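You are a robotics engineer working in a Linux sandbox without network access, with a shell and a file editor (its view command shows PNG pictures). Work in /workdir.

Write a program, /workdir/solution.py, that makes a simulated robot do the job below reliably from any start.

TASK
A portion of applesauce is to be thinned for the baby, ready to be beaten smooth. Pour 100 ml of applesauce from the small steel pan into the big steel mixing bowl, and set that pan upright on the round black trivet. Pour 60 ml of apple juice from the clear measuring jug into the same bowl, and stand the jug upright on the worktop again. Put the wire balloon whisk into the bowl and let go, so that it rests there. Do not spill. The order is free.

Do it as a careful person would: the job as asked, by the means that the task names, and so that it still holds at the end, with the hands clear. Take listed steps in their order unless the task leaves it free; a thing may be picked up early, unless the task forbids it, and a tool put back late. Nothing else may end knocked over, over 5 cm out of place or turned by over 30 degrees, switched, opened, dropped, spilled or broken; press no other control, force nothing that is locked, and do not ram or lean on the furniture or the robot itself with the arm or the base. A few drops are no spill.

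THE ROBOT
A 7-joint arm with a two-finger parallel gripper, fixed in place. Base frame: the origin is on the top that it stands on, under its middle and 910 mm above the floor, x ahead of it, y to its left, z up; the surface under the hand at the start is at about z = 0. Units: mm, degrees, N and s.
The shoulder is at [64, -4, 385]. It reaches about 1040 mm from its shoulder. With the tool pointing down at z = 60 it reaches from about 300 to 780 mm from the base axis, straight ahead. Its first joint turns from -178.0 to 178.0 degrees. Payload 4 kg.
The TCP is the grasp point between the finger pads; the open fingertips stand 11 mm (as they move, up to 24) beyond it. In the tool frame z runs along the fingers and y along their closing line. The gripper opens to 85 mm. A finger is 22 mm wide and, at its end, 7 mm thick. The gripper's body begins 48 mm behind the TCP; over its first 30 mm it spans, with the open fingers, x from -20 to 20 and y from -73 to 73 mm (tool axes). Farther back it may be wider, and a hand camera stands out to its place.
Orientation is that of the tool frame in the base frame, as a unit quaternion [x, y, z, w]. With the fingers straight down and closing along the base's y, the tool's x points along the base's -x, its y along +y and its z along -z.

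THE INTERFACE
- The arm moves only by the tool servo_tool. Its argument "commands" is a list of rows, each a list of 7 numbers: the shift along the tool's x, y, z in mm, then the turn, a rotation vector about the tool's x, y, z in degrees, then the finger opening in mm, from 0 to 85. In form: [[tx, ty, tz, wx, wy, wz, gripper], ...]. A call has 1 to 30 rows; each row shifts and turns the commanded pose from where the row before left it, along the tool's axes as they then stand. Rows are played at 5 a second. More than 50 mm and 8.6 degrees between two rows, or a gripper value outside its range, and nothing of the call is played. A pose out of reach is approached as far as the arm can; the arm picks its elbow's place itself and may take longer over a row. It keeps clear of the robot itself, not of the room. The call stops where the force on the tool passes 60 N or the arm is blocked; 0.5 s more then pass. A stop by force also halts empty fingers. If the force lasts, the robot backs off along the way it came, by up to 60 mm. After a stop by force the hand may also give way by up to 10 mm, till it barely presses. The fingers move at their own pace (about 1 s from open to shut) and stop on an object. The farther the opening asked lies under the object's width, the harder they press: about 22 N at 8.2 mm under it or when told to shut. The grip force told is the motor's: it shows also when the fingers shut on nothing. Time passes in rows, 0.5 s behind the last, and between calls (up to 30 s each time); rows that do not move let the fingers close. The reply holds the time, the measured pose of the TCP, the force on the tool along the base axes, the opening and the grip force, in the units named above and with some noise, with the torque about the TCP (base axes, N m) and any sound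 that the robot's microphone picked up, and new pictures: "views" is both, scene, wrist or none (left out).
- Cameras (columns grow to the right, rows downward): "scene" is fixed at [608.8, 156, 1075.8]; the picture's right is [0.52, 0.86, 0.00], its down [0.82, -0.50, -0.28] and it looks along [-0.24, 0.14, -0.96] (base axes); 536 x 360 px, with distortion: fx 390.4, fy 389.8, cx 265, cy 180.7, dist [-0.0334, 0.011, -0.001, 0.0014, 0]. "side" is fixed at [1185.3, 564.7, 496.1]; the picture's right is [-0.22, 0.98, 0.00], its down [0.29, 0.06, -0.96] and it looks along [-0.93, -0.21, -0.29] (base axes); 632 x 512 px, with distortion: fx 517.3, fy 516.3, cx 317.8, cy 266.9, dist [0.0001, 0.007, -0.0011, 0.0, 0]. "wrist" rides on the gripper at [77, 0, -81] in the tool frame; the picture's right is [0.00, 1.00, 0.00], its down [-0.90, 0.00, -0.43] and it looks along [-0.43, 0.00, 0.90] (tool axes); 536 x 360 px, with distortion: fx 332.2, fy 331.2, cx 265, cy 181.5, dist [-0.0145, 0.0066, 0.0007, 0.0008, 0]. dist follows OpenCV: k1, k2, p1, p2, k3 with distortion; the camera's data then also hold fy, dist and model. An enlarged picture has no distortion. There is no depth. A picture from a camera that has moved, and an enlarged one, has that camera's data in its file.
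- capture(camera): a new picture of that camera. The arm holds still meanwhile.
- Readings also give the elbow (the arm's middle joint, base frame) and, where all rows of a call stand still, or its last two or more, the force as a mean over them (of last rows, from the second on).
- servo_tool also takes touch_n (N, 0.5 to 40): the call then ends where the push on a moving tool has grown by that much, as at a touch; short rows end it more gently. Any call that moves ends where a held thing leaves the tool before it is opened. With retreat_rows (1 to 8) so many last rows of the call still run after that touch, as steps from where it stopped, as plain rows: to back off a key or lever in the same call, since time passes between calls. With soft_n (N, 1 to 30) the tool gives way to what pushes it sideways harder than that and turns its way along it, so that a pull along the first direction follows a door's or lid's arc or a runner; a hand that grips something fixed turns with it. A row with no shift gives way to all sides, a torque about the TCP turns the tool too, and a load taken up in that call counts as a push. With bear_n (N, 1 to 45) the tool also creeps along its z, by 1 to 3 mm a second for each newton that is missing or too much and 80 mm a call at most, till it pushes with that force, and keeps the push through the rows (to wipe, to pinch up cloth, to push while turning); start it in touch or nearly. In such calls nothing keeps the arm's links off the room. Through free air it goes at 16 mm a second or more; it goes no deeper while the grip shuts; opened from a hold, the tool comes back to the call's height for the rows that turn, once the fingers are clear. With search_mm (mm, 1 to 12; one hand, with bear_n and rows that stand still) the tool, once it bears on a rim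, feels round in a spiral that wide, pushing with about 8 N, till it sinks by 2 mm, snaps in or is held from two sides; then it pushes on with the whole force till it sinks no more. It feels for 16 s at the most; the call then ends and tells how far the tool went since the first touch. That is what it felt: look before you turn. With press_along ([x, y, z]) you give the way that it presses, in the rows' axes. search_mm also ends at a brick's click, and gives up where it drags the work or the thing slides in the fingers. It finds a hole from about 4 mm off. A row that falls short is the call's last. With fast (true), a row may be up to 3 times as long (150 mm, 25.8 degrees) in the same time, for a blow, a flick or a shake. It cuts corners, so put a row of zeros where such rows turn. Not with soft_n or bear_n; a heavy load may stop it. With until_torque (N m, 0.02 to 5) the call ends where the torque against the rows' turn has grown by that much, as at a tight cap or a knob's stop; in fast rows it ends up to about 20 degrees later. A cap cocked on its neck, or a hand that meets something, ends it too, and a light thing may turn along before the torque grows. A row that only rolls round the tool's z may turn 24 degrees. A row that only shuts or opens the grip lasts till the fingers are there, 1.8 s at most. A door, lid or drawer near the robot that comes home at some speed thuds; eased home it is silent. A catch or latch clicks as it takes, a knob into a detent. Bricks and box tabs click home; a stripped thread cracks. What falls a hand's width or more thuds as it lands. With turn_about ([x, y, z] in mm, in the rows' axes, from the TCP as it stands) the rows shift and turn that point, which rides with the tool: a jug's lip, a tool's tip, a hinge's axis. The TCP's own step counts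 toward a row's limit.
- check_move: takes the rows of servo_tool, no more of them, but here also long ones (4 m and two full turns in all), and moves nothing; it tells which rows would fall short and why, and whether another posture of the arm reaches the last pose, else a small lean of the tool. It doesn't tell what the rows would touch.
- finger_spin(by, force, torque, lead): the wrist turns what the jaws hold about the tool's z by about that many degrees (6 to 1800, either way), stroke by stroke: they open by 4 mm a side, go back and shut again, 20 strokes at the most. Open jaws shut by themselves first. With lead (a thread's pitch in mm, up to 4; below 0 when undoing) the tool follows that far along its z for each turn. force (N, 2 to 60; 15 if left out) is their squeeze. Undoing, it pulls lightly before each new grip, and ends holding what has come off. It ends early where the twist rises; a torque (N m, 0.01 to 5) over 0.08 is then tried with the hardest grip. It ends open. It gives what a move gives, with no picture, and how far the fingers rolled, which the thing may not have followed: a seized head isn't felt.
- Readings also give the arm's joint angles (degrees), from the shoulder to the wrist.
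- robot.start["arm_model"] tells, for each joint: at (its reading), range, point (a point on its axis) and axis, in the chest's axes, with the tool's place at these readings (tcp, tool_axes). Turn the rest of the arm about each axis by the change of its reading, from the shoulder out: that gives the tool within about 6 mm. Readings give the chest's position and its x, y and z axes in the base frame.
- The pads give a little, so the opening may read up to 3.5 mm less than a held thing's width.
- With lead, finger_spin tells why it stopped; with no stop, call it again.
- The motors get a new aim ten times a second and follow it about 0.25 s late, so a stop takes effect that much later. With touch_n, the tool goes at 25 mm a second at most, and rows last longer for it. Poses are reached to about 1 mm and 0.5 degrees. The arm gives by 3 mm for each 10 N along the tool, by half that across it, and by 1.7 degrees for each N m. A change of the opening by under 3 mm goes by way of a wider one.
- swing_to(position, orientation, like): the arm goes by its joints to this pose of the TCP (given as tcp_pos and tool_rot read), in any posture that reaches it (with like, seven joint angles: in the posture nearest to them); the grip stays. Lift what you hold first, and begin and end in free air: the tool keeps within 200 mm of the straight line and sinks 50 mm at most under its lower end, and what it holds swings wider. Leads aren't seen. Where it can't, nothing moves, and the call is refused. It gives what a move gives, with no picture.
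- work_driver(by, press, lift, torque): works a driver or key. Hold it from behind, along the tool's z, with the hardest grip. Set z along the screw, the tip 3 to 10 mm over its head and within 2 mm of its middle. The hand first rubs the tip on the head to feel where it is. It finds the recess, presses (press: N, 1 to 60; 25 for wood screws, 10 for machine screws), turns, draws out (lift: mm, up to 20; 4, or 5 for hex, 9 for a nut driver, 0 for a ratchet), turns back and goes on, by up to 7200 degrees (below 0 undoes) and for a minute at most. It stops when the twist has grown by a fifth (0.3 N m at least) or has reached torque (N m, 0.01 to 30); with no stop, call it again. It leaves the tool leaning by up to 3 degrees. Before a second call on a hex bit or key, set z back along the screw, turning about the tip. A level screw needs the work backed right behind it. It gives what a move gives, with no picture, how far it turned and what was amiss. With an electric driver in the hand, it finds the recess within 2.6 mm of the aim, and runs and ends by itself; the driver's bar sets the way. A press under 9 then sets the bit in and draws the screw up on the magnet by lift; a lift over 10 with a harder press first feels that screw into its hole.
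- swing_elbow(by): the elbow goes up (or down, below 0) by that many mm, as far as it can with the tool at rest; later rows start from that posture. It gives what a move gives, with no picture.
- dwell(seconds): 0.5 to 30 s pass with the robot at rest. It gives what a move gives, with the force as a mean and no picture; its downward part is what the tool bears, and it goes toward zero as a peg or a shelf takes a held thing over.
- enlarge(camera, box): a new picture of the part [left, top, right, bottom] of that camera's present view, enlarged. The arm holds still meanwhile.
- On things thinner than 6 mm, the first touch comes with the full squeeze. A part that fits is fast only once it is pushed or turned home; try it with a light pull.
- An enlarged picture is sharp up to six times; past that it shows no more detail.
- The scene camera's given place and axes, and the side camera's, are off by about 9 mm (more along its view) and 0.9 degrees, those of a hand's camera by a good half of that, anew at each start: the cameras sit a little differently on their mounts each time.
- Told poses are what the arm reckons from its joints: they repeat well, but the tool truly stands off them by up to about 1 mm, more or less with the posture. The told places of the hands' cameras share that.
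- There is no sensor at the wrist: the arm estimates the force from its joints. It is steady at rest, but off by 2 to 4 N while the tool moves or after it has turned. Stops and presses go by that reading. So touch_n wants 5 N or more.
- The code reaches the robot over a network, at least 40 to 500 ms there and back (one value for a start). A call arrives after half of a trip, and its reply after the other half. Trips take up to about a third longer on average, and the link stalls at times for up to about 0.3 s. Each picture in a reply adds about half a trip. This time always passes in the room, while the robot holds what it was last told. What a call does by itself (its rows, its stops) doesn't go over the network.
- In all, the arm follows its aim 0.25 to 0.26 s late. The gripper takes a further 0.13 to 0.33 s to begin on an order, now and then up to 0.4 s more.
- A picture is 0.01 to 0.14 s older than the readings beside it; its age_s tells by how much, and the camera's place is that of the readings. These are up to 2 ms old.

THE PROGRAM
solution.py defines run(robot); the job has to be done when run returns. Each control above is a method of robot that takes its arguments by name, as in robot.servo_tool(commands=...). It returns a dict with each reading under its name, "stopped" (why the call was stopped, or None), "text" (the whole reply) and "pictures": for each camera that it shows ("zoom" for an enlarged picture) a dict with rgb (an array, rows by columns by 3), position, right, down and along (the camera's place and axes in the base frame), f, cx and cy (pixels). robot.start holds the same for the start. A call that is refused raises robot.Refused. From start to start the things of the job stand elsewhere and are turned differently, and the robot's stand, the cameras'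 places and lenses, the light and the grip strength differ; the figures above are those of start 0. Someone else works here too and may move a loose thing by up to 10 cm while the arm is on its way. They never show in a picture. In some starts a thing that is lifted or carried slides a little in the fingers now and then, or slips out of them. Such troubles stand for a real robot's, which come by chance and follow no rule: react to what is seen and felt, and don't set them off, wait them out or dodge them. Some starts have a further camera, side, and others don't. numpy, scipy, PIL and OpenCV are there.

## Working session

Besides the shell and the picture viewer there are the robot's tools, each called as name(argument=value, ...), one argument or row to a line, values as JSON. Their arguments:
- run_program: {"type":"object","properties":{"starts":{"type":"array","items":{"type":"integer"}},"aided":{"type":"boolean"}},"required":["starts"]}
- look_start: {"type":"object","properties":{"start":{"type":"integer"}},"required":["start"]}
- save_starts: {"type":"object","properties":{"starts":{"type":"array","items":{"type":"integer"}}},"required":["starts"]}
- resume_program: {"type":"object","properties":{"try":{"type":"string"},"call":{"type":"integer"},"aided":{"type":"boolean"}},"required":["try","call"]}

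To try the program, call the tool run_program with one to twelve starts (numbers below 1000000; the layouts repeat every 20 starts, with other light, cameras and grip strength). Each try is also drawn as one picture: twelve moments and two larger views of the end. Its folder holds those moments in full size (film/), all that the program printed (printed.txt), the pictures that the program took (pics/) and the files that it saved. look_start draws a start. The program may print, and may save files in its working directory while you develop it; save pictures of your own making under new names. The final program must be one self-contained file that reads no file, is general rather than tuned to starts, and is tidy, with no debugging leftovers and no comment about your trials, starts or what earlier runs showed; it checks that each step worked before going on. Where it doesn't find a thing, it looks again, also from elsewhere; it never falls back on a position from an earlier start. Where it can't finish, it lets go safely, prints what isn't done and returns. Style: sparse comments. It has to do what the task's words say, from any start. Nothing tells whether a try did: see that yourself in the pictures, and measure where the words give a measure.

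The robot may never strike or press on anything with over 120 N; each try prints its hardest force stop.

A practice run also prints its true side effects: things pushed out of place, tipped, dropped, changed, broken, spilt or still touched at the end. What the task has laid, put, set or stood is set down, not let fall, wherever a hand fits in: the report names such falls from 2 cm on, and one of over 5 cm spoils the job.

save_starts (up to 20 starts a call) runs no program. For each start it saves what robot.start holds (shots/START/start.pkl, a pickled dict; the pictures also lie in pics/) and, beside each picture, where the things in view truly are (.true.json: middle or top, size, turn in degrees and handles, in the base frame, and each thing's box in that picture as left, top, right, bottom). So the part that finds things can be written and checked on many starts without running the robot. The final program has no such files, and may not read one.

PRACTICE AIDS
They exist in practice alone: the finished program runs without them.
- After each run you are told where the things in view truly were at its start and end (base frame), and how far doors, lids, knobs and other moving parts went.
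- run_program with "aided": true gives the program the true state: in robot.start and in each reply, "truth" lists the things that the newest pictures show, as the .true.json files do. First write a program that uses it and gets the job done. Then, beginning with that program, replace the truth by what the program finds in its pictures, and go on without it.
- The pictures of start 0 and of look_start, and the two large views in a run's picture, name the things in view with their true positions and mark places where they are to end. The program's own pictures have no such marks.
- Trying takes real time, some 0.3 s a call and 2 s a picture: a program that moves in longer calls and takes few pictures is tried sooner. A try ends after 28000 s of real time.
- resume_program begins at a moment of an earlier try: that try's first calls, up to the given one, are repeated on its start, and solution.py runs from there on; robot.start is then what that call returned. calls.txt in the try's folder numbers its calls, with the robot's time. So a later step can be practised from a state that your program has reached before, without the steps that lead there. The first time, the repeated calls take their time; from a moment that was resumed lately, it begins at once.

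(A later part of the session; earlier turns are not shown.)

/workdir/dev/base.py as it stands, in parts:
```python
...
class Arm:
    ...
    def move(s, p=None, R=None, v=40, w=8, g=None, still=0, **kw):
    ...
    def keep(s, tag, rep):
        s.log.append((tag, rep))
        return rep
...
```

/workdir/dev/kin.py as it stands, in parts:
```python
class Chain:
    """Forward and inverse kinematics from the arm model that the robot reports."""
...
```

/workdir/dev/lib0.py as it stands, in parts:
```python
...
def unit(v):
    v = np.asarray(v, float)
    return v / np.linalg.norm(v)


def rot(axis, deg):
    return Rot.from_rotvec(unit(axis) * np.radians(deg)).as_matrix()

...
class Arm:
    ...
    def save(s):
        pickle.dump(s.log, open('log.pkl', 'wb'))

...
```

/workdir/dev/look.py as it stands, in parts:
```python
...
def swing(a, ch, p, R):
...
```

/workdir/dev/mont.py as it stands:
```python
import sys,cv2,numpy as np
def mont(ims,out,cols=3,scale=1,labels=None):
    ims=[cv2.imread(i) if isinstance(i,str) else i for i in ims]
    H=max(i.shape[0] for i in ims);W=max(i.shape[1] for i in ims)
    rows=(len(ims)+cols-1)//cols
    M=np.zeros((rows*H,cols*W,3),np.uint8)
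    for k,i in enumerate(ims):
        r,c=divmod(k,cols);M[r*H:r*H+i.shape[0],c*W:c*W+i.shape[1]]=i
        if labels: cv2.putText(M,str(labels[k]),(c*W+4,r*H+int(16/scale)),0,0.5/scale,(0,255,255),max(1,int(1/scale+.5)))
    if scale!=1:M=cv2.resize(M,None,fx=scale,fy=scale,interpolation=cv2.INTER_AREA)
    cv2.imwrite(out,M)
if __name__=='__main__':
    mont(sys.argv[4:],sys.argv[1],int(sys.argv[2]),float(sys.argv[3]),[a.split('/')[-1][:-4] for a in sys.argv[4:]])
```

```bash
cd /workdir; cat runs/004_start4/printed.txt; ls runs/004_start4/pics/*.png
```

```text
(array([ 7.66002468e+01,  4.67997532e-02, -8.20000000e+01]), array([[ 1.39999920e-03, -9.02298395e-01, -4.31201138e-01],
       [ 9.99999200e-01,  1.70459840e-03, -1.37598862e-04],
       [ 9.00000000e-04, -4.31200000e-01,  9.02300000e-01]]))
swing [ -1.  44. -15.  67.   5.  94. 168.] [-1.8, 44.5, -15.1, 66.7, 5.5, 94.2, 167.5] 2.2 None [-0.2  0.1  0.2]
swing [ -7.  25.   0. 102. -31.  60. 114.] [-7.3, 24.9, -0.5, 102.3, -30.7, 59.9, 114.1] 8.4 None [0.2 0.8 0. ]
no ik [606.87211202  59.91507276 300.        ]
swing [-45.  66.  -2.  73. -51. 113. 148.] [-46.0, 65.6, -3.9, 72.8, -49.5, 111.8, 146.7] 15.1 None [-0.4 -0.3 -0.5]
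no ik [601.53133231 -84.96752523 300.        ]
no ik [342.94808051  60.08492724 300.        ]
swing [ 42.  41.  -3.  72. -15.  85. 139.] [42.9, 40.6, -1.3, 72.2, -15.9, 85.3, 139.5] 24.1 None [ 0.3  0.4 -0.4]
swing [ 75.  22.  -2. 107.  32.  51. -98.] [76.5, 21.6, -0.1, 106.7, 31.7, 50.4, -97.0] 39.0 None [-0.1 -0.   0.4]
swing [ -10.   58.    1.   86.  129. -104.  -27.] [-10.3, 58.0, 0.9, 86.3, 129.1, -104.1, -27.0] 49.7 None [-0.1  0.3 -0.3]
swing [  38.   61.    2.   27.  168. -104.  -39.] [39.3, 61.4, 7.2, 26.3, 164.2, -105.0, -37.6] 56.2 None [0.2 0.4 0. ]
swing [ 36.  24.  25. 139.  61. -52. -26.] [38.2, 23.8, 27.5, 139.3, 61.3, -52.8, -27.0] 65.4 None [ 0.4 -0.  -0.3]
swing [  89.   64.   28.   22.  158. -112.   12.] [89.4, 64.5, 31.9, 21.3, 154.8, -112.2, 12.6] 76.0 None [ 0.3 -0.2  0.1]
no ik [377.25154242 644.84020393 300.        ]
refused it found no way there; nothing moved
swing [  97.   62.   -8.   63. -100.  -84.   55.] [96.1, 62.6, -10.3, 62.6, -99.2, -84.8, 55.0] 95.7 None [ 0.5 -0.3  0.6]
swing [ 28.  50.  -2. 116.  64. -73. -12.] [25.7, 50.4, -4.4, 115.7, 64.7, -71.4, -11.0] 108.4 None [ 0.4 -0.8  0.7]
refused it found no way there; nothing moved
no ik [535.46597145 200.70072187 300.        ]
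runs/004_start4/pics/000_scene.png
runs/004_start4/pics/000_side.png
runs/004_start4/pics/000_wrist.png
runs/004_start4/pics/002_wrist.png
runs/004_start4/pics/003_zoom.png
runs/004_start4/pics/007_wrist.png
runs/004_start4/pics/008_zoom.png
runs/004_start4/pics/012_wrist.png
runs/004_start4/pics/013_zoom.png
runs/004_start4/pics/017_wrist.png
runs/004_start4/pics/018_zoom.png
runs/004_start4/pics/022_wrist.png
runs/004_start4/pics/026_wrist.png
runs/004_start4/pics/027_zoom.png
runs/004_start4/pics/031_wrist.png
runs/004_start4/pics/032_zoom.png
runs/004_start4/pics/036_wrist.png
runs/004_start4/pics/037_zoom.png
runs/004_start4/pics/041_wrist.png
runs/004_start4/pics/042_zoom.png
runs/004_start4/pics/047_wrist.png
runs/004_start4/pics/048_zoom.png
runs/004_start4/pics/052_wrist.png
runs/004_start4/pics/053_zoom.png
runs/004_start4/pics/057_wrist.png
runs/004_start4/pics/059_wrist.png
runs/004_start4/pics/060_wrist.png
```

```bash
cd /workdir/runs/004_start4/pics; python3 /workdir/dev/mont.py /workdir/tmp/a.png 3 1 *_zoom.png 057_wrist.png 060_wrist.png
```

```text
(no output)
```

View /workdir/tmp/a.png

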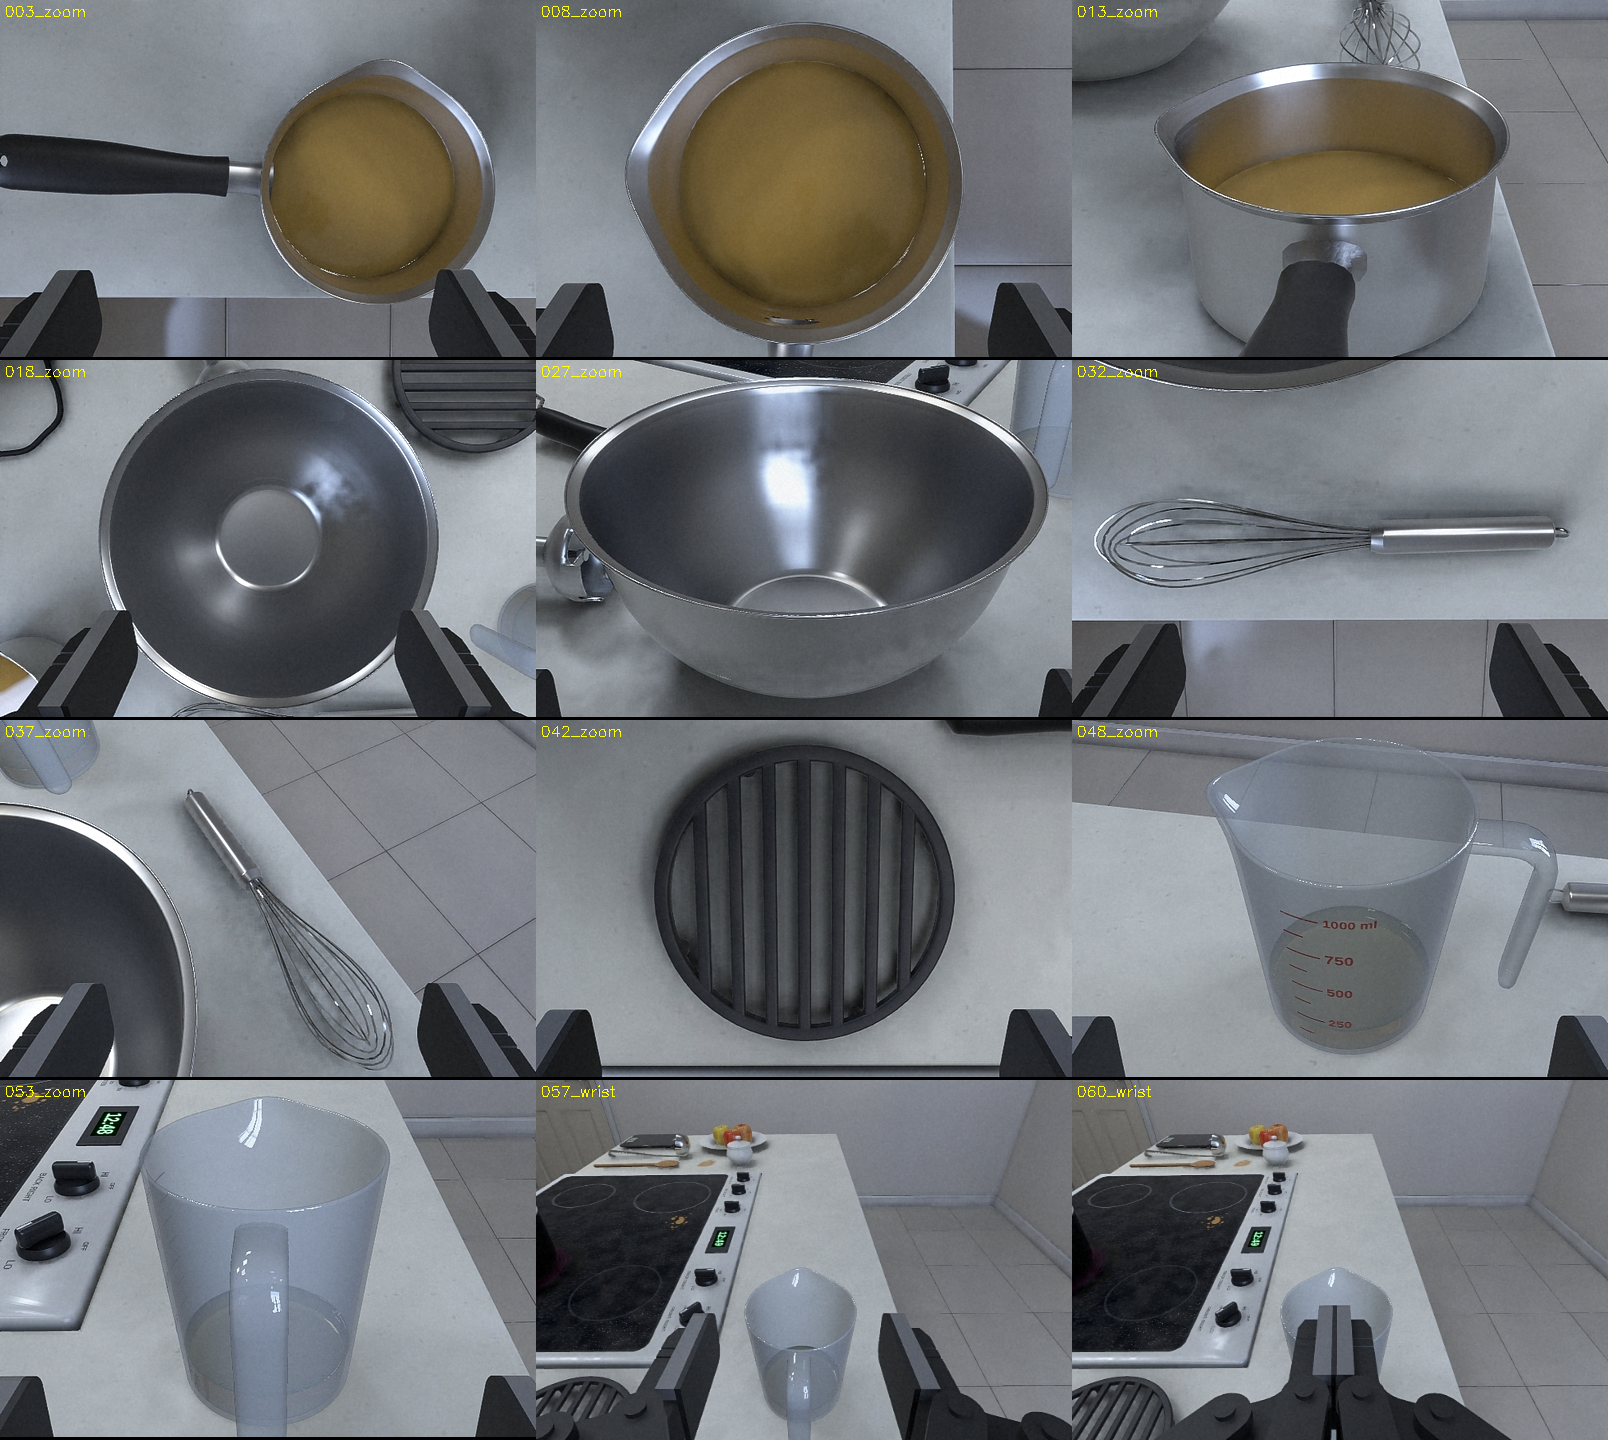

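```bash
cd /workdir; cat > dev/view.py <<'EOF'

import cv2
from scipy.optimize import least_squares
from scipy import ndimage


class View:
    """A picture with its camera; mount is a correction (shift, turn) in the camera's own axes."""

    def __init__(self, pic, mount=None):
        self.rgb = np.asarray(pic["rgb"])
        self.told = np.array(pic["position"], float)
        self.told_axes = Rot.from_matrix(np.array([pic["right"], pic["down"], pic["along"]]).T).as_matrix()
        self.f = np.array([pic["f"], pic.get("fy", pic["f"])])
        self.c = np.array([pic["cx"], pic["cy"]])
        self.dist = np.array(pic.get("dist", np.zeros(5)), float)
        self.size = np.array(self.rgb.shape[1::-1])
        self.log = np.log(cv2.GaussianBlur(self.rgb.astype(np.float32), (0, 0), 0.7) + 25)
        self.grey = cv2.GaussianBlur(self.rgb.astype(np.float32).mean(2), (0, 0), 0.7)
        self.correct(np.zeros(6) if mount is None else mount)

    def correct(self, mount):
        self.eye = self.told + self.told_axes @ mount[:3]
        self.axes = self.told_axes @ Rot.from_rotvec(mount[3:], degrees=True).as_matrix()

    def project(self, points):
        c = (np.asarray(points, float) - self.eye) @ self.axes
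        z = np.maximum(c[..., 2], 1.0)
        x, y = np.clip(c[..., 0] / z, -2, 2), np.clip(c[..., 1] / z, -2, 2)
        k1, k2, p1, p2, k3 = self.dist
        r2 = x * x + y * y
        k = 1 + r2 * (k1 + r2 * (k2 + r2 * k3))
        return np.stack([x * k + 2 * p1 * x * y + p2 * (r2 + 2 * x * x),
                         y * k + 2 * p2 * x * y + p1 * (r2 + 2 * y * y)], -1) * self.f + self.c

    def rays(self, uv):
        uv = (np.asarray(uv, float).reshape(-1, 1, 2) - self.c) / self.f
        xy = cv2.undistortPoints(uv, np.eye(3), self.dist)[:, 0]
        return np.c_[xy, np.ones(len(xy))] @ self.axes.T

    def on_plane(self, uv, z):
        d = self.rays(uv)
        return self.eye + d * ((z - self.eye[2]) / d[:, 2:])

    def inside(self, uv, margin=3):
        return np.all((uv > margin) & (uv < self.size - 1 - margin), -1)


def sample(image, uv):
    uv = np.asarray(uv, np.float32)
    flat = uv.reshape(len(uv), -1, 2)
    out = cv2.remap(image, flat[..., 0], flat[..., 1], cv2.INTER_LINEAR, borderMode=cv2.BORDER_REPLICATE)
    return out.reshape(uv.shape[:-1] + image.shape[2:])
EOF
cat > dev/off.py <<'EOF'

np.set_printoptions(precision=2, suppress=True, linewidth=200)
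def circle(c, r, n=120):
    t = np.linspace(0, 2*np.pi, n, endpoint=False)
    return np.array(c) + np.c_[r*np.cos(t), r*np.sin(t), 0*t]

def find_edges(v, curve, reach, sign=0):
    uv = v.project(curve)
    t = np.gradient(uv, axis=0); t /= np.linalg.norm(t, axis=1, keepdims=True)+1e-9
    n = np.c_[t[:,1], -t[:,0]]
    s = np.arange(-reach-1, reach+1.01, 0.5)
    pts = uv[:,None,None] + s[None,:,None,None]*n[:,None,None] + np.arange(-2,3)[None,None,:,None]*t[:,None,None]
    prof = sample(v.grey, pts).mean(2)
    g = prof[:,2:]-prof[:,:-2]; s = s[1:-1]
    g = np.abs(g) if sign==0 else np.maximum(sign*g,0)
    peak = (g[:,1:-1]>=g[:,2:])&(g[:,1:-1]>=g[:,:-2])
    sc = np.minimum(g[:,1:-1],12+0.1*g[:,1:-1])*peak*np.exp(-0.5*(s[1:-1]/reach*1.3)**2)
    k = sc.argmax(1)+1; i = np.arange(len(uv))
    a,b,c = g[i,k-1],g[i,k],g[i,k+1]
    d = s[k] + 0.25*np.clip((a-c)/(a-2*b+c-1e-9),-1,1)
    w = np.clip((b-0.8)/4,0,1)*v.inside(uv)*(sc.max(1)>0)
    return uv+d[:,None]*n, n, w

def fit(curves, x0, sig, reaches=(10,6,4,3,2,2,1.5)):
    """curves(x) -> list of (view, pts, sign)"""
    x0 = np.array(x0,float); x = x0.copy(); sig=np.array(sig,float)
    for reach in reaches:
        E = [find_edges(v,c,reach,s) for v,c,s in curves(x)]
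        def res(x):
            return np.concatenate([((v.project(c)-e[0])*e[1]).sum(1)*e[2] for (v,c,s),e in zip(curves(x),E)]+[(x-x0)/sig*0.3])
        r = least_squares(res, x, loss='cauchy', f_scale=max(0.4,reach/4), diff_step=None, x_scale=sig, max_nfev=30)
        x = r.x
    f = r.fun[:-len(x)]; f=f[f!=0]
    print('median resid', np.median(np.abs(f)), len(f))
    return x

def draw(items, out, cols=3, up=1, step=1):
    from mont import mont
    ims = {}
    for v,c,*_ in items:
        im = ims.setdefault(id(v), cv2.resize(np.ascontiguousarray(v.rgb[...,::-1]),None,fx=up,fy=up,interpolation=cv2.INTER_CUBIC))
        for u in ((v.project(c)+.5)*up-.5)[::step]:
            if 0<=u[0]<im.shape[1]-1 and 0<=u[1]<im.shape[0]-1: cv2.circle(im,(int(round(u[0])),int(round(u[1]))),1,(0,255,0),-1)
    mont(list(ims.values()), out, cols)

def load(run):
    V={}
    for t,r in pickle.load(open(f'/workdir/runs/{run}/log.pkl','rb')):
        for c,p in r['pictures'].items():
            V[t if c in('wrist','zoom') else t+'_'+c]=View(p)
    return V

def tri(obs):
    A=np.zeros((3,3));b=np.zeros(3)
    for v,uv in obs:
        d=unit(v.rays([uv])[0]);M=np.eye(3)-np.outer(d,d);A+=M;b+=M@v.eye
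    p=np.linalg.solve(A,b)
    return p,[np.linalg.norm(v.project(p)-uv).round(1) for v,uv in obs]
EOF
cat dev/base.py dev/kin.py dev/view.py dev/off.py > dev/lib0.py; cd dev; cat > g1.py <<'EOF'
from lib0 import *
V=load('004_start4'); print(V.keys())
W={k:v for k,v in V.items() if '_' not in k}
def curves(x):
    for v in W.values(): v.correct(x[:6])
    out=[]
    for k in ['bowl0','bowl0z','bowl1','bowl2','bowl2z','whisk1','whisk0','pan3']:
        out.append((V[k],circle([x[6],x[7],x[8]],x[9],150),0))
    for k in ['triv','trivz','bowl0','bowl1']:
        out.append((V[k],circle([x[10],x[11],x[12]],x[13]),-1))
    for k in ['start','pan0','pan1','whisk0','whisk0z','whisk1','whisk1z','jug2','jug3','pan3']:
        out.append((V[k],np.array([[x[14],y,x[15]] for y in range(-200,1200,15)]),0))
    return out
x=fit(curves,[0]*6+[310,390,124,128,130,610,15,90,570,0],[5,5,5,.5,.5,.5,.3,.3,1,1,.3,.3,2,.3,3,1],(14,10,8,6,4,3,2,2))
print(x); np.save('mount4.npy',x[:6])
draw([c for c in curves(x) if c[0] in [V[k] for k in['bowl0z','bowl2z','trivz','whisk1z']]],'../tmp/a.png',2,1.5)
EOF
python3 g1.py
```

```text
dict_keys(['start_scene', 'start', 'start_side', 'pan0', 'pan0z', 'pan1', 'pan1z', 'pan3', 'pan3z', 'bowl0', 'bowl0z', 'bowl1', 'bowl2', 'bowl2z', 'whisk0', 'whisk0z', 'whisk1', 'whisk1z', 'triv', 'trivz', 'jug2', 'jug2z', 'jug3', 'jug3z', 'g60', 'g30', 'g0'])
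median resid 0.26856816949574475 1707
[  1.31  -0.86   0.47  -0.18  -0.14   0.22 309.81 390.34 125.45 129.63 130.29 610.93  14.43  90.58 570.05  -1.18]
```

View /workdir/tmp/a.png

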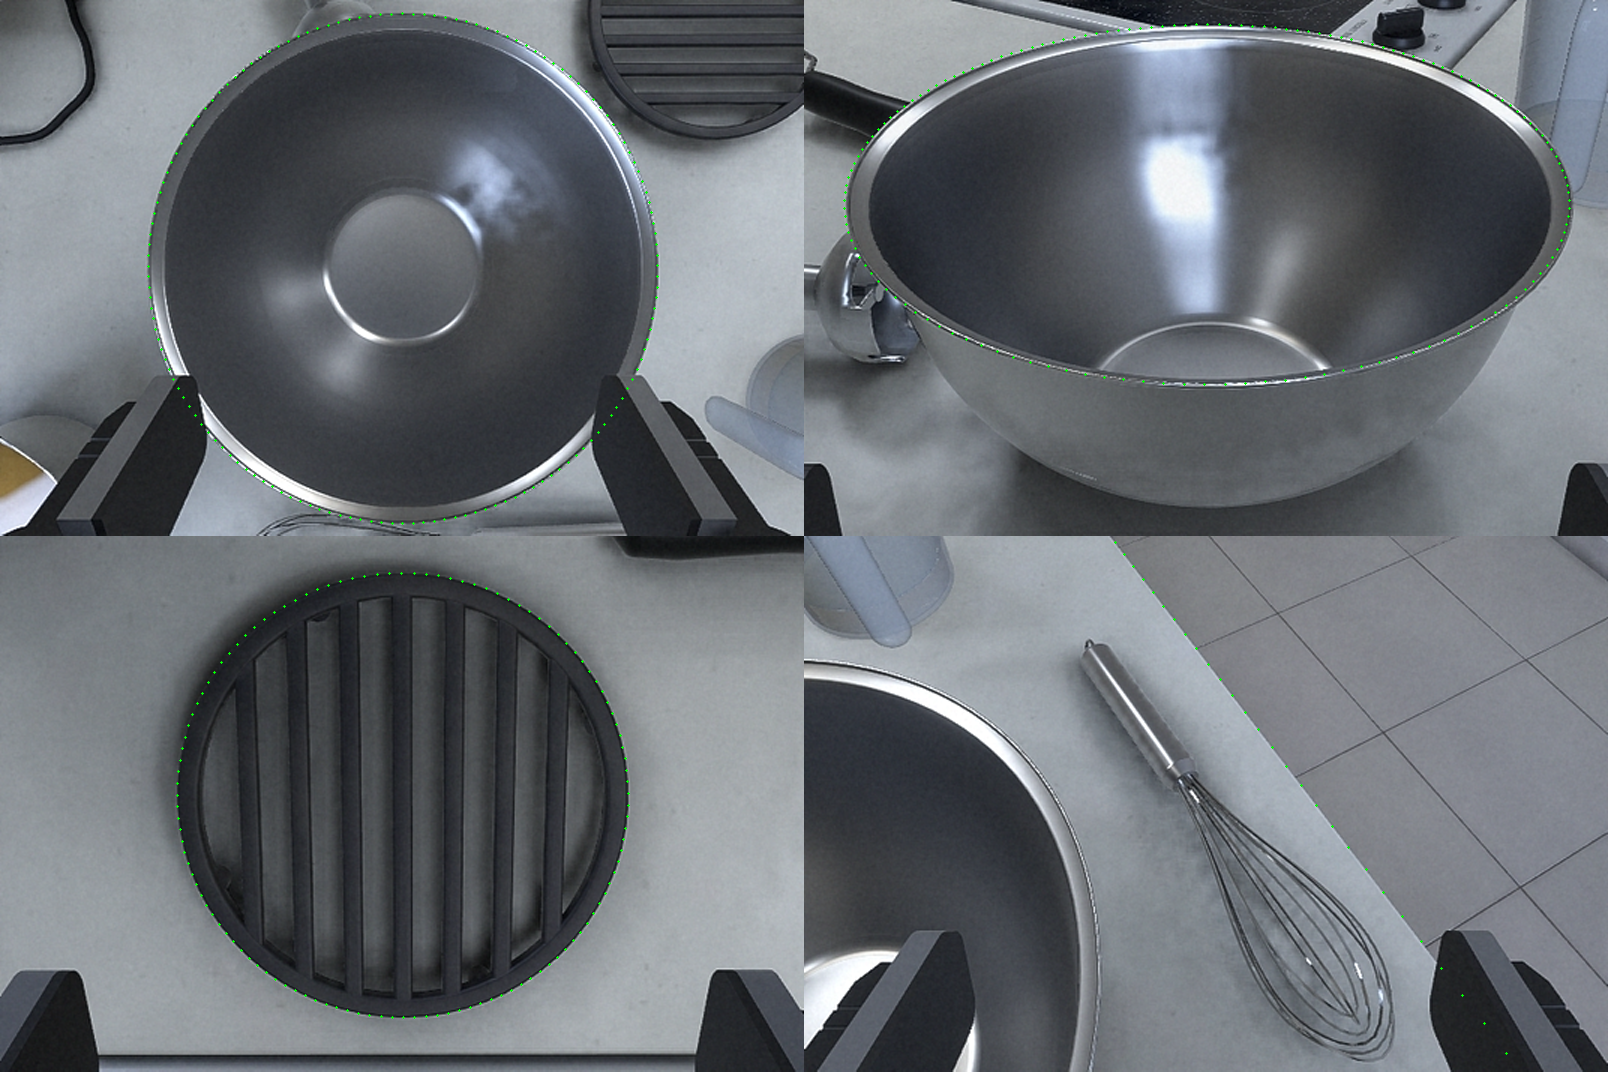

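```bash
cd /workdir/dev; cat >> off.py <<'EOF'

def place(pts, x, y, yaw, z=0):
    return np.asarray(pts) @ rot([0,0,1], yaw).T + [x,y,z]

def sil(eye, prof):
    """silhouette of a surface of revolution about z, eye in local frame; prof rows (r,z)"""
    r,z = np.asarray(prof).T
    s = np.gradient(r)/np.gradient(z)
    d = np.hypot(*eye[:2]); a = np.arctan2(eye[1],eye[0])
    c = np.clip((r + s*(eye[2]-z))/d,-1,1)
    return [np.c_[r*np.cos(a+k*np.arccos(c)), r*np.sin(a+k*np.arccos(c)), z] for k in (1,-1)]

def rect(v, origin, ex, ey, xr, yr, s=3, grid=10):
    xs=np.arange(xr[0],xr[1],1/s); ys=np.arange(yr[1],yr[0],-1/s)
    P=np.array(origin)+xs[None,:,None]*np.array(ex)+ys[:,None,None]*np.array(ey)
    im=np.ascontiguousarray(sample(v.rgb,v.project(P))[...,::-1])
    for x in range(int(np.ceil(xr[0]/grid))*grid,xr[1],grid):
        for y in range(int(np.ceil(yr[0]/grid))*grid,yr[1],grid):
            cv2.circle(im,(int((x-xr[0])*s),int((yr[1]-y)*s)),1,(0,255,0) if x%50 or y%50 else (0,0,255),-1)
        if x%(2*grid)==0: cv2.putText(im,str(x),(int((x-xr[0])*s)-10,12),0,0.4,(0,255,255))
    for y in range(int(np.ceil(yr[0]/grid))*grid,yr[1],grid):
        if y%(2*grid)==0: cv2.putText(im,str(y),(0,int((yr[1]-y)*s)+4),0,0.4,(0,255,255))
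    return im
EOF
cat base.py kin.py view.py off.py > lib0.py; cat > g2.py <<'EOF'
from lib0 import *
from mont import mont
V=load('004_start4'); m=np.load('mount4.npy')
for k,v in V.items():
    if '_' not in k: v.correct(m)
def rim(R,H,A,w,dz,at,n=120):
    t=np.linspace(-180,180,n,endpoint=False); b=np.exp(-(t/w)**2); a=np.radians(t+at)
    return np.c_[(R+A*b)*np.cos(a),(R+A*b)*np.sin(a),H+dz*b]
print(tri([(V['pan0z'],(388,59)),(V['pan1z'],(626-536,172)),(V['pan3z'],(1154-1072,127))]))
print(V['pan1z'].on_plane([(963-536,183),(803-536,22),(800-536,344)],75))
def curves(x):
    out=[]
    for k in ['pan0','pan0z','pan1','pan1z','pan3','pan3z','start']:
        out.append((V[k],place(rim(*x[3:8],-90),*x[:3]),0))
    for k in ['pan0z','pan1z']:
        out.append((V[k],circle([x[0],x[1],x[8]],x[9]),0))
    out.append((V['pan3z'],circle([x[0],x[1],x[8]],x[9])[15:45],0))
    for k in ['pan3z']:
        for s in sil(V[k].eye-[x[0],x[1],0],np.linspace([x[10],12],[x[11],55],20)): out.append((V[k],s+[x[0],x[1],0],0))
    return out
x=fit(curves,[486,125,-94,68,75,9,20,0,25,62,62,63],[3,3,.2,3,3,3,5,2,5,2,2,2],(14,10,8,6,4,3,2,2));print('pan',x)
items=[c for c in curves(x) if c[0] in [V[k] for k in['pan1z','pan3z']]]
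pan=x
print(tri([(V['jug2z'],(1208-1072,789-720)),(V['jug3z'],(266,1097-1080))]))
def curves(x):
    out=[]
    for k in ['jug2z','jug3z','jug2','jug3','g60']:
        out.append((V[k],place(rim(*x[3:8],180),*x[:3]),0))
        for s in sil(V[k].eye-[x[0],x[1],0],np.linspace([x[8],0],[x[9],145],40)[2:-4]): out.append((V[k],s+[x[0],x[1],0],0))
    return out
x=fit(curves,[409,698,-91,59,145,9,20,0,50,59],[3,3,.2,3,1,3,5,2,2,2],(14,10,8,6,4,3,2,2));print('jug',x)
items+=[c for c in curves(x) if c[0] in [V[k] for k in['jug2z','jug3z']]]
draw(items,'../tmp/a.png',2,1.5)
Rj=rot([0,0,1],x[2]);Rp=rot([0,0,1],pan[2])
mont([rect(V['jug2z'],[x[0],x[1],0],Rj[:,0],[0,0,1],(-80,120),(-10,160),4),
      rect(V['whisk0z'],[510,420,16],[0,-1,0.05],[1,0,0],(-160,160),(-50,50),3)],'../tmp/b.png',2)
EOF
python3 g2.py
```

```text
(array([409.19, 129.96,  69.25]), [np.float64(1.6), np.float64(1.8), np.float64(1.6)])
[[552.83 124.02  75.  ]
 [486.05 192.01  75.  ]
 [484.34  57.04  75.  ]]
median resid 0.3865234781974006 1139
pan [484.84 124.69 -93.92  68.25  71.92   7.35  15.79  -0.18  26.72  63.26  64.69  65.77]
(array([409.93, 764.47, 144.51]), [np.float64(1.7), np.float64(1.4)])
median resid 0.20093999866705523 930
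jug [409.26 693.53 -90.2   59.91 145.44   9.95  17.61   1.19  50.48  60.06]
```

View /workdir/tmp/a.png

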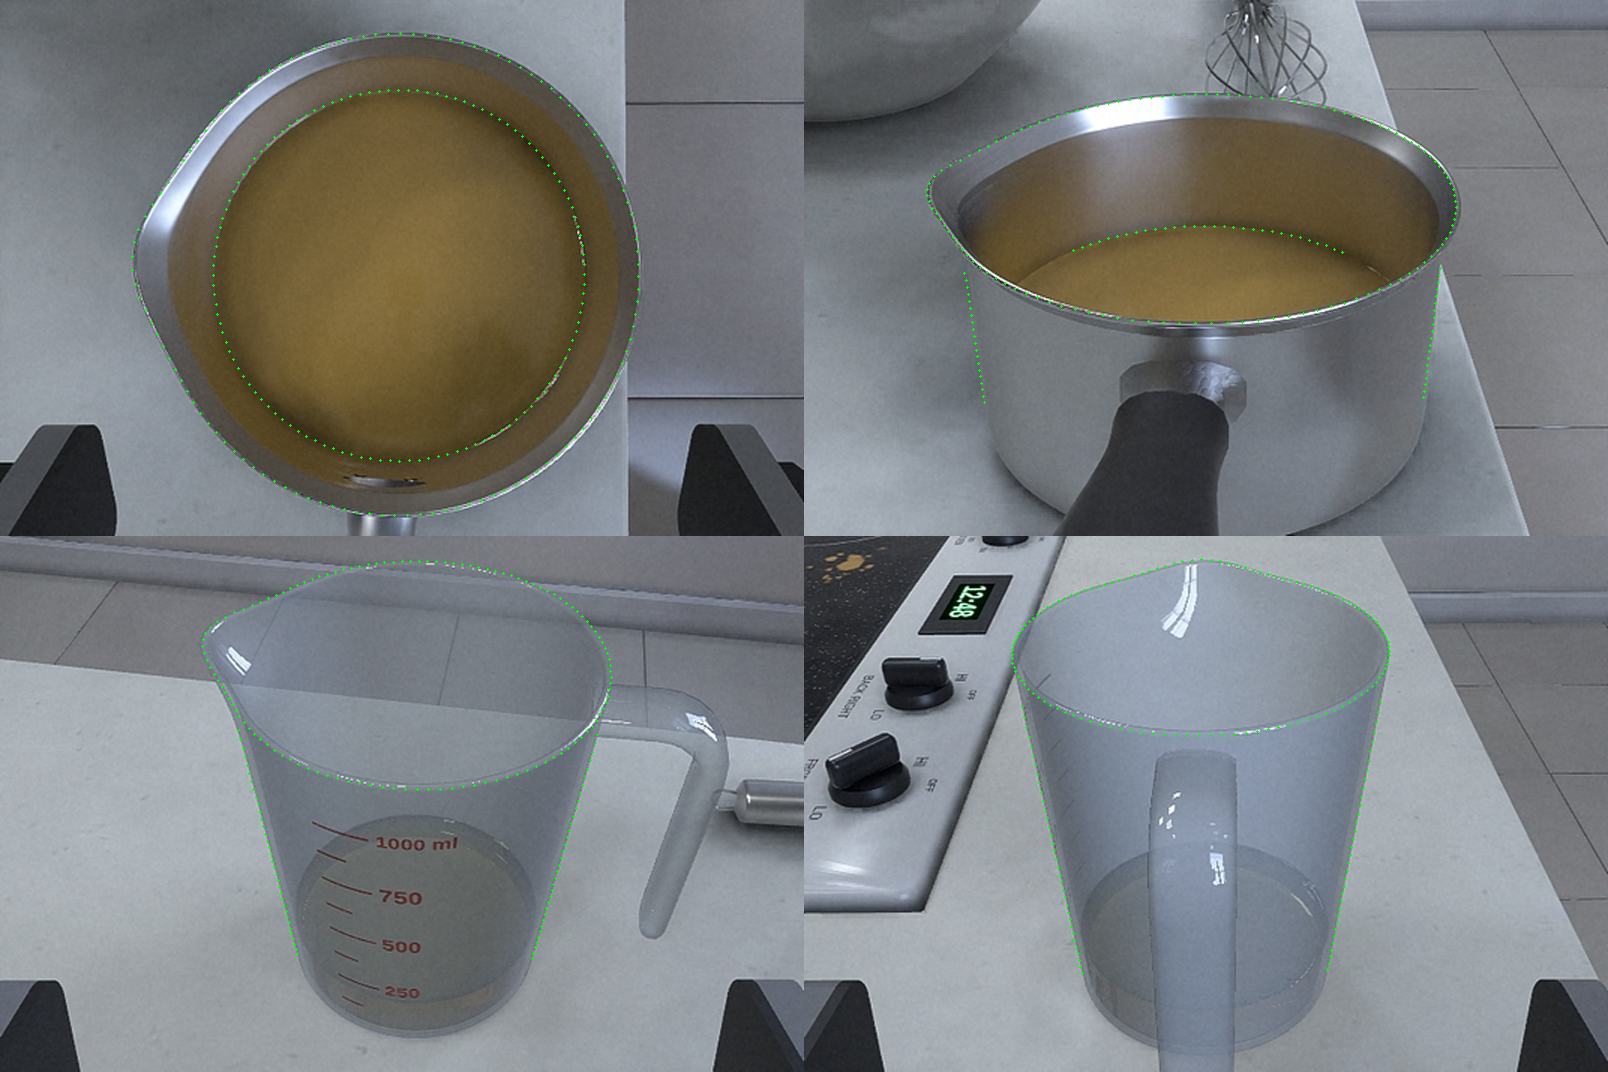

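View /workdir/tmp/b.png

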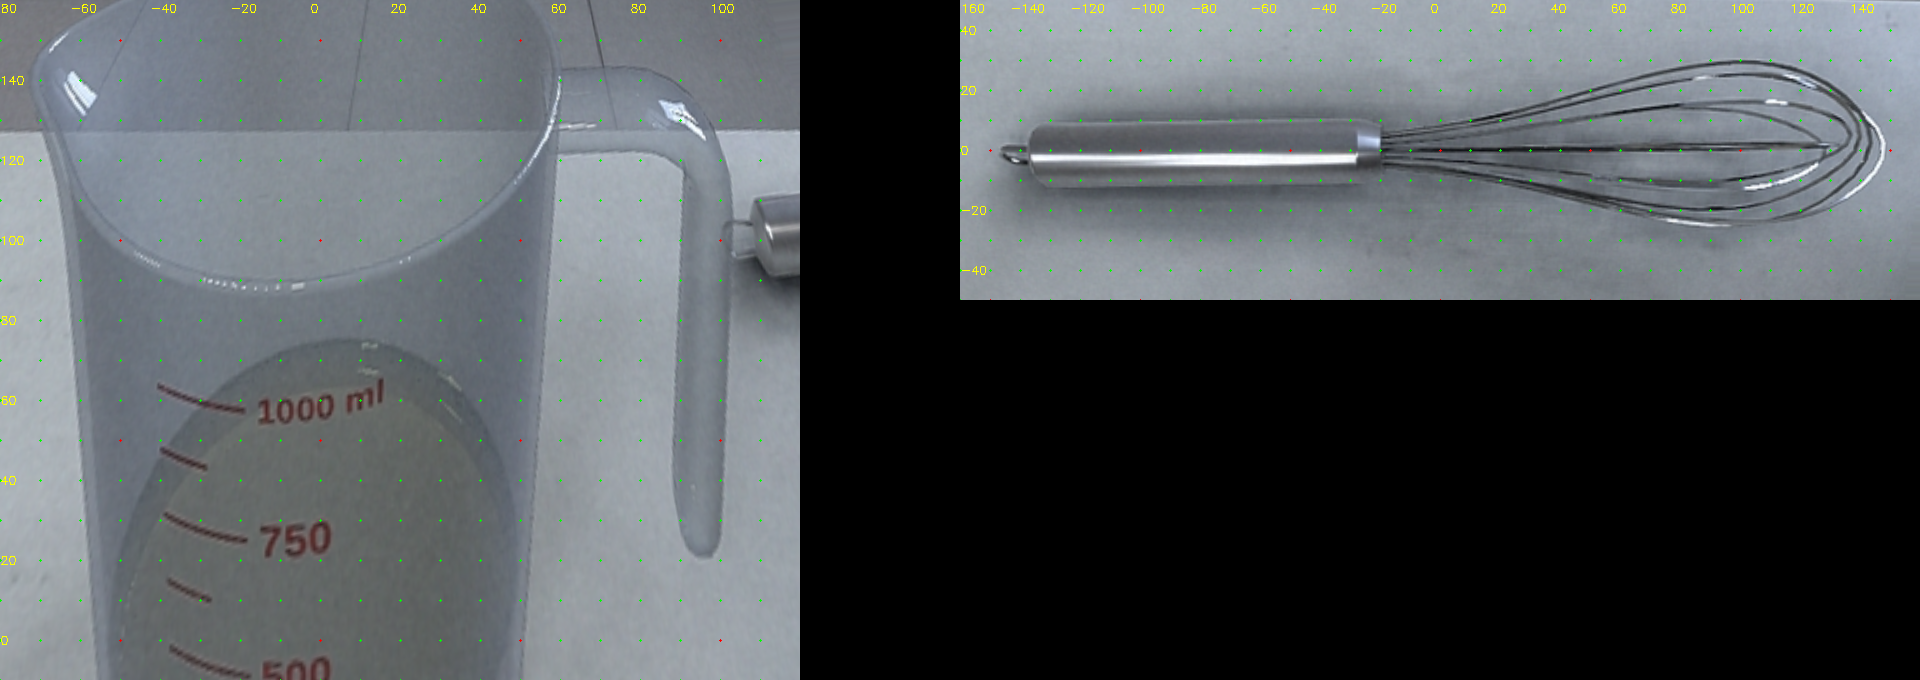

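```bash
cd /workdir; cat >> dev/look.py <<'EOF'

def tell(tag, r, name):
    t = [t for t in r.get('truth', []) if t['name'] == name]
    print(tag, r['time'], r['tcp_pos'], 'F', r.get('mean force', r['ft_force']), 'T', r['torque'], 'gap', r['finger_gap'], r['grip_force'], r['joint angles'], r['stopped'],
          [{k:v for k,v in x.items() if k not in ('name','size','box')} for x in t], [l for l in r['text'].split('\n') if l.split(':')[0] not in ('time','tcp_pos','tool_rot','ft_force','mean force','torque','finger_gap','grip_force','joint angles','elbow','chest position','chest axes',"joints allow a turn about the tool's z of")])

def frame(z, y):
    z = unit(z); y = unit(y); return np.array([np.cross(y,z), y, z]).T
EOF
cat dev/base.py dev/kin.py dev/look.py - > solution.py <<'EOF'

def run(robot):
    a = Arm(robot); ch = Chain(robot.start)
    Rp = rot([0,0,1], -94); c = np.array([484.8,124.7,0])
    n='milk pan'
    R = Rp @ rot([0,1,0],0) @ frame([0,0,-1],[0,-1,0])
    p = c + Rp @ [106,0,62]
    swing(a, ch, p+[0,0,150], R)
    tell('at', a.move(p, g=55, still=2), n)
    tell('shut', a.keep('shut', a.move(g=0, still=3, views='wrist')), n)
    tell('lift10', a.keep('l1', a.move(p+[0,0,15], v=3, still=3, views='wrist')), n)
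    tell('lift50', a.keep('l2', a.move(p+[0,0,60], v=5, still=3, views='wrist')), n)
    tell('wait', a.keep('l3', a.move(still=25, views='wrist')), n)
    a.keep('sz', robot.enlarge(camera='side', box=[230,100,400,270]))
    tell('down', a.move(p, v=5, still=2), n)
    a.move(g=55, still=2)
    a.move(p+[0,0,220])
    n='measuring jug'
    Rp = rot([0,0,1], -91); c = np.array([409.3,693.3,0])
    R = Rp @ rot([0,1,0],55) @ frame([0,0,-1],[0,1,0])
    p = c + Rp @ [92,0,112]
    swing(a, ch, p-R[:,2]*70+[0,0,120], R)
    a.move(p-R[:,2]*70, R)
    tell('at', a.move(p, v=20, g=55, still=2), n)
    tell('shut', a.keep('jshut', a.move(g=0, still=3, views='wrist')), n)
    tell('lift10', a.keep('jl1', a.move(p+[0,0,15], v=3, still=3, views='wrist')), n)
    tell('lift50', a.keep('jl2', a.move(p+[0,0,60], v=5, still=3, views='wrist')), n)
    tell('wait', a.keep('jl3', a.move(still=25, views='wrist')), n)
    a.keep('jsz', robot.enlarge(camera='side', box=[80,200,300,450]))
    tell('down', a.move(p, v=5, still=2), n)
    a.move(g=55, still=2)
    a.save()
EOF
```

```text
(no output)
```

run_program(
  starts=[4],
  aided=true,
)

```text
start 4: the program ran to its end; ended at 65 s after 20 calls; force stops 0; side effects: mixing bowl is still touched; picture: runs/005_start4/film.png
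truly, at the start (base frame, mm): milk pan middle [476.0, 50.0, 49.0], turned -94.0 degrees; steel mixing bowl middle [310.0, 390.0, 63.0], turned -90.0 degrees; trivet top [130.0, 610.0, 18.0], turned -90.0 degrees; measuring jug middle [409.0, 678.0, 73.0], turned -91.0 degrees; main worktop top [110.0, 114.0, 0.0], turned -90.0 degrees; whisk middle [510.0, 420.0, 27.0], turned -90.0 degrees; blender plug middle [220.0, 53.0, 69.0], turned 180.0 degrees
truly, at the end (base frame, mm): milk pan middle [477.0, 48.0, 49.0], turned -94.0 degrees; steel mixing bowl middle [313.0, 389.0, 63.0], turned -85.0 degrees; trivet top [130.0, 610.0, 18.0], turned -90.0 degrees; measuring jug middle [410.0, 679.0, 73.0], turned -91.0 degrees; main worktop top [110.0, 114.0, 0.0], turned -90.0 degrees; whisk middle [510.0, 420.0, 27.0], turned -90.0 degrees; front right burner knob middle [234.0, 815.0, 16.0], turned to 230.0 degrees (shut 0.0, open 245.0); trivet middle [130.0, 610.0, 9.0], turned -90.0 degrees; back right burner knob middle [234.0, 915.0, 16.0], turned to 0.0 degrees (shut 0.0, open 245.0)
truly, parts that move: dial turns from 0 (shut) to 355 (open) degrees: 0 at the start, 0 to 0 on the way, 0 at the end; front right burner knob turns from 0 (shut) to 245 (open) degrees: 230 at the start, 230 to 230 on the way, 230 at the end; back right burner knob turns from 0 (shut) to 245 (open) degrees: 0 at the start, 0 to 0 on the way, 0 at the end
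 F [-4.08, -0.97, -4.49] T [-0.34, -0.26, 0.06] gap 24.3 28.2 [1.0, 40.0, -2.0, 111.6, 2.7, 28.7, -98.7] None [{'centre': [477.0, 44.0, 100.0], 'yaw': -93.0, 'tilt': 24, 'foot_top_z': [-4.0, 203.0], 'handles': [[476.0, -24.0, 159.0]]}] []
wait 28.0 [478.3, 18.5, 121.6] F [-4.84, -0.34, -4.69] T [-0.31, -0.35, 0.07] gap 24.3 27.7 [0.9, 40.0, -2.0, 111.6, 2.6, 28.7, -98.7] None [{'centre': [477.0, 44.0, 100.0], 'yaw': -93.0, 'tilt': 24, 'foot_top_z': [-4.0, 203.0], 'handles': [[476.0, -24.0, 159.0]]}] []
down 31.8 [478.3, 18.7, 64.0] F [-3.46, -3.78, 0.47] T [0.03, -0.23, -0.04] gap 24.3 28.1 [0.7, 47.7, -1.8, 112.0, 1.8, 20.5, -97.5] None [{'centre': [477.0, 48.0, 49.0], 'yaw': -94.0, 'tilt': 0, 'foot_top_z': [0.0, 99.0], 'handles': [[475.0, -38.0, 76.0]]}] []
swing [ 39.  40.  -2. 105.  80. -38. -43.] [37.3, 40.0, -4.4, 105.0, 80.6, -36.3, -43.2] 42.9 None [ 0.9 -0.6 -0.2]
at 46.1 [408.9, 601.4, 112.7] F [-5.9, -0.38, 2.09] T [-0.16, -0.3, -0.86] gap 54.7 0.0 [43.2, 62.2, -3.1, 95.7, 60.1, -39.0, -21.5] None [{'centre': [409.0, 678.0, 73.0], 'yaw': -91.0, 'tilt': 0, 'foot_top_z': [0.0, 145.0], 'handles': [[407.0, 598.0, 80.0]]}] []
shut 48.3 [408.7, 601.2, 112.8] F [-5.36, 1.04, 2.13] T [-0.09, -0.1, -0.64] gap 21.6 27.5 [43.2, 62.1, -3.1, 95.8, 59.9, -38.9, -21.4] None [{'centre': [409.0, 678.0, 73.0], 'yaw': -90.0, 'tilt': 0, 'foot_top_z': [0.0, 145.0], 'handles': [[409.0, 598.0, 80.0]]}] []
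lift10 50.5 [408.8, 600.8, 126.7] F [-4.6, -2.08, -4.02] T [0.19, -0.1, -0.53] gap 21.6 27.8 [42.9, 60.4, -3.6, 96.4, 61.0, -37.9, -22.7] None [{'centre': [410.0, 678.0, 86.0], 'yaw': -91.0, 'tilt': 0, 'foot_top_z': [14.0, 159.0], 'handles': [[409.0, 597.0, 94.0]]}] []
lift50 53.6 [409.2, 600.2, 171.2] F [-6.7, -0.47, -3.45] T [-0.04, -0.33, -0.97] gap 21.6 27.7 [41.6, 55.1, -5.5, 97.7, 65.4, -35.3, -27.7] None [{'centre': [410.0, 677.0, 131.0], 'yaw': -91.0, 'tilt': 0, 'foot_top_z': [58.0, 204.0], 'handles': [[409.0, 597.0, 138.0]]}] []
wait 59.5 [409.2, 600.2, 171.2] F [-7.13, -0.88, -3.6] T [0.06, -0.31, -0.97] gap 21.6 27.5 [41.6, 55.1, -5.5, 97.7, 65.4, -35.3, -27.7] None [{'centre': [410.0, 678.0, 131.0], 'yaw': -91.0, 'tilt': 0, 'foot_top_z': [59.0, 204.0], 'handles': [[409.0, 597.0, 138.0]]}] []
down 63.1 [409.2, 601.3, 112.5] F [-4.32, 0.05, -1.7] T [-0.22, -0.12, -0.65] gap 21.6 27.2 [42.9, 62.3, -3.5, 95.8, 59.5, -39.0, -20.7] None [{'centre': [410.0, 679.0, 73.0], 'yaw': -91.0, 'tilt': 0, 'foot_top_z': [0.0, 145.0], 'handles': [[409.0, 598.0, 80.0]]}] []
```

```bash
cd /workdir; cat runs/005_start4/printed.txt | head -8; python3 dev/mont.py tmp/a.png 3 0.8 runs/005_start4/pics/0{0[1-9],[1-9]?}_*.png
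```

```text
swing [  -2.   29.   -5.  108.    4.   43. -100.] [0.3, 29.2, -3.0, 108.0, 2.0, 43.0, -98.3] 12.8 None [ 0.4 -0.2 -0.4]
at 14.6 [477.9, 19.5, 61.1] F [-3.6, -0.24, -0.78] T [0.01, -0.08, -0.1] gap 55.2 0.1 [1.2, 48.0, -1.7, 112.1, 3.6, 20.0, -99.6] None [{'centre': [476.0, 50.0, 49.0], 'yaw': -94.0, 'tilt': 0, 'foot_top_z': [0.0, 98.0], 'handles': [[473.0, -36.0, 76.0]]}] []
shut 16.6 [477.9, 19.4, 61.3] F [-3.49, -0.25, 0.29] T [0.04, -0.2, 0.07] gap 24.3 27.7 [1.2, 48.0, -1.8, 112.2, 3.6, 20.0, -99.6] None [{'centre': [477.0, 49.0, 49.0], 'yaw': -94.0, 'tilt': 0, 'foot_top_z': [0.0, 99.0], 'handles': [[475.0, -36.0, 76.0]]}] []
lift10 19.0 [477.9, 18.7, 76.6] F [-4.72, -1.2, -4.21] T [0.0, -0.22, -0.09] gap 24.3 28.1 [1.1, 46.0, -1.8, 112.2, 3.3, 22.1, -99.3] None [{'centre': [477.0, 48.0, 62.0], 'yaw': -94.0, 'tilt': 6, 'foot_top_z': [-1.0, 125.0], 'handles': [[475.0, -34.0, 97.0]]}] []
lift50 22.1 [478.4, 18.5, 121.6] F [-4.08, -0.97, -4.49] T [-0.34, -0.26, 0.06] gap 24.3 28.2 [1.0, 40.0, -2.0, 111.6, 2.7, 28.7, -98.7] None [{'centre': [477.0, 44.0, 100.0], 'yaw': -93.0, 'tilt': 24, 'foot_top_z': [-4.0, 203.0], 'handles': [[476.0, -24.0, 159.0]]}] []
wait 28.0 [478.3, 18.5, 121.6] F [-4.84, -0.34, -4.69] T [-0.31, -0.35, 0.07] gap 24.3 27.7 [0.9, 40.0, -2.0, 111.6, 2.6, 28.7, -98.7] None [{'centre': [477.0, 44.0, 100.0], 'yaw': -93.0, 'tilt': 24, 'foot_top_z': [-4.0, 203.0], 'handles': [[476.0, -24.0, 159.0]]}] []
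down 31.8 [478.3, 18.7, 64.0] F [-3.46, -3.78, 0.47] T [0.03, -0.23, -0.04] gap 24.3 28.1 [0.7, 47.7, -1.8, 112.0, 1.8, 20.5, -97.5] None [{'centre': [477.0, 48.0, 49.0], 'yaw': -94.0, 'tilt': 0, 'foot_top_z': [0.0, 99.0], 'handles': [[475.0, -38.0, 76.0]]}] []
swing [ 39.  40.  -2. 105.  80. -38. -43.] [37.3, 40.0, -4.4, 105.0, 80.6, -36.3, -43.2] 42.9 None [ 0.9 -0.6 -0.2]
```

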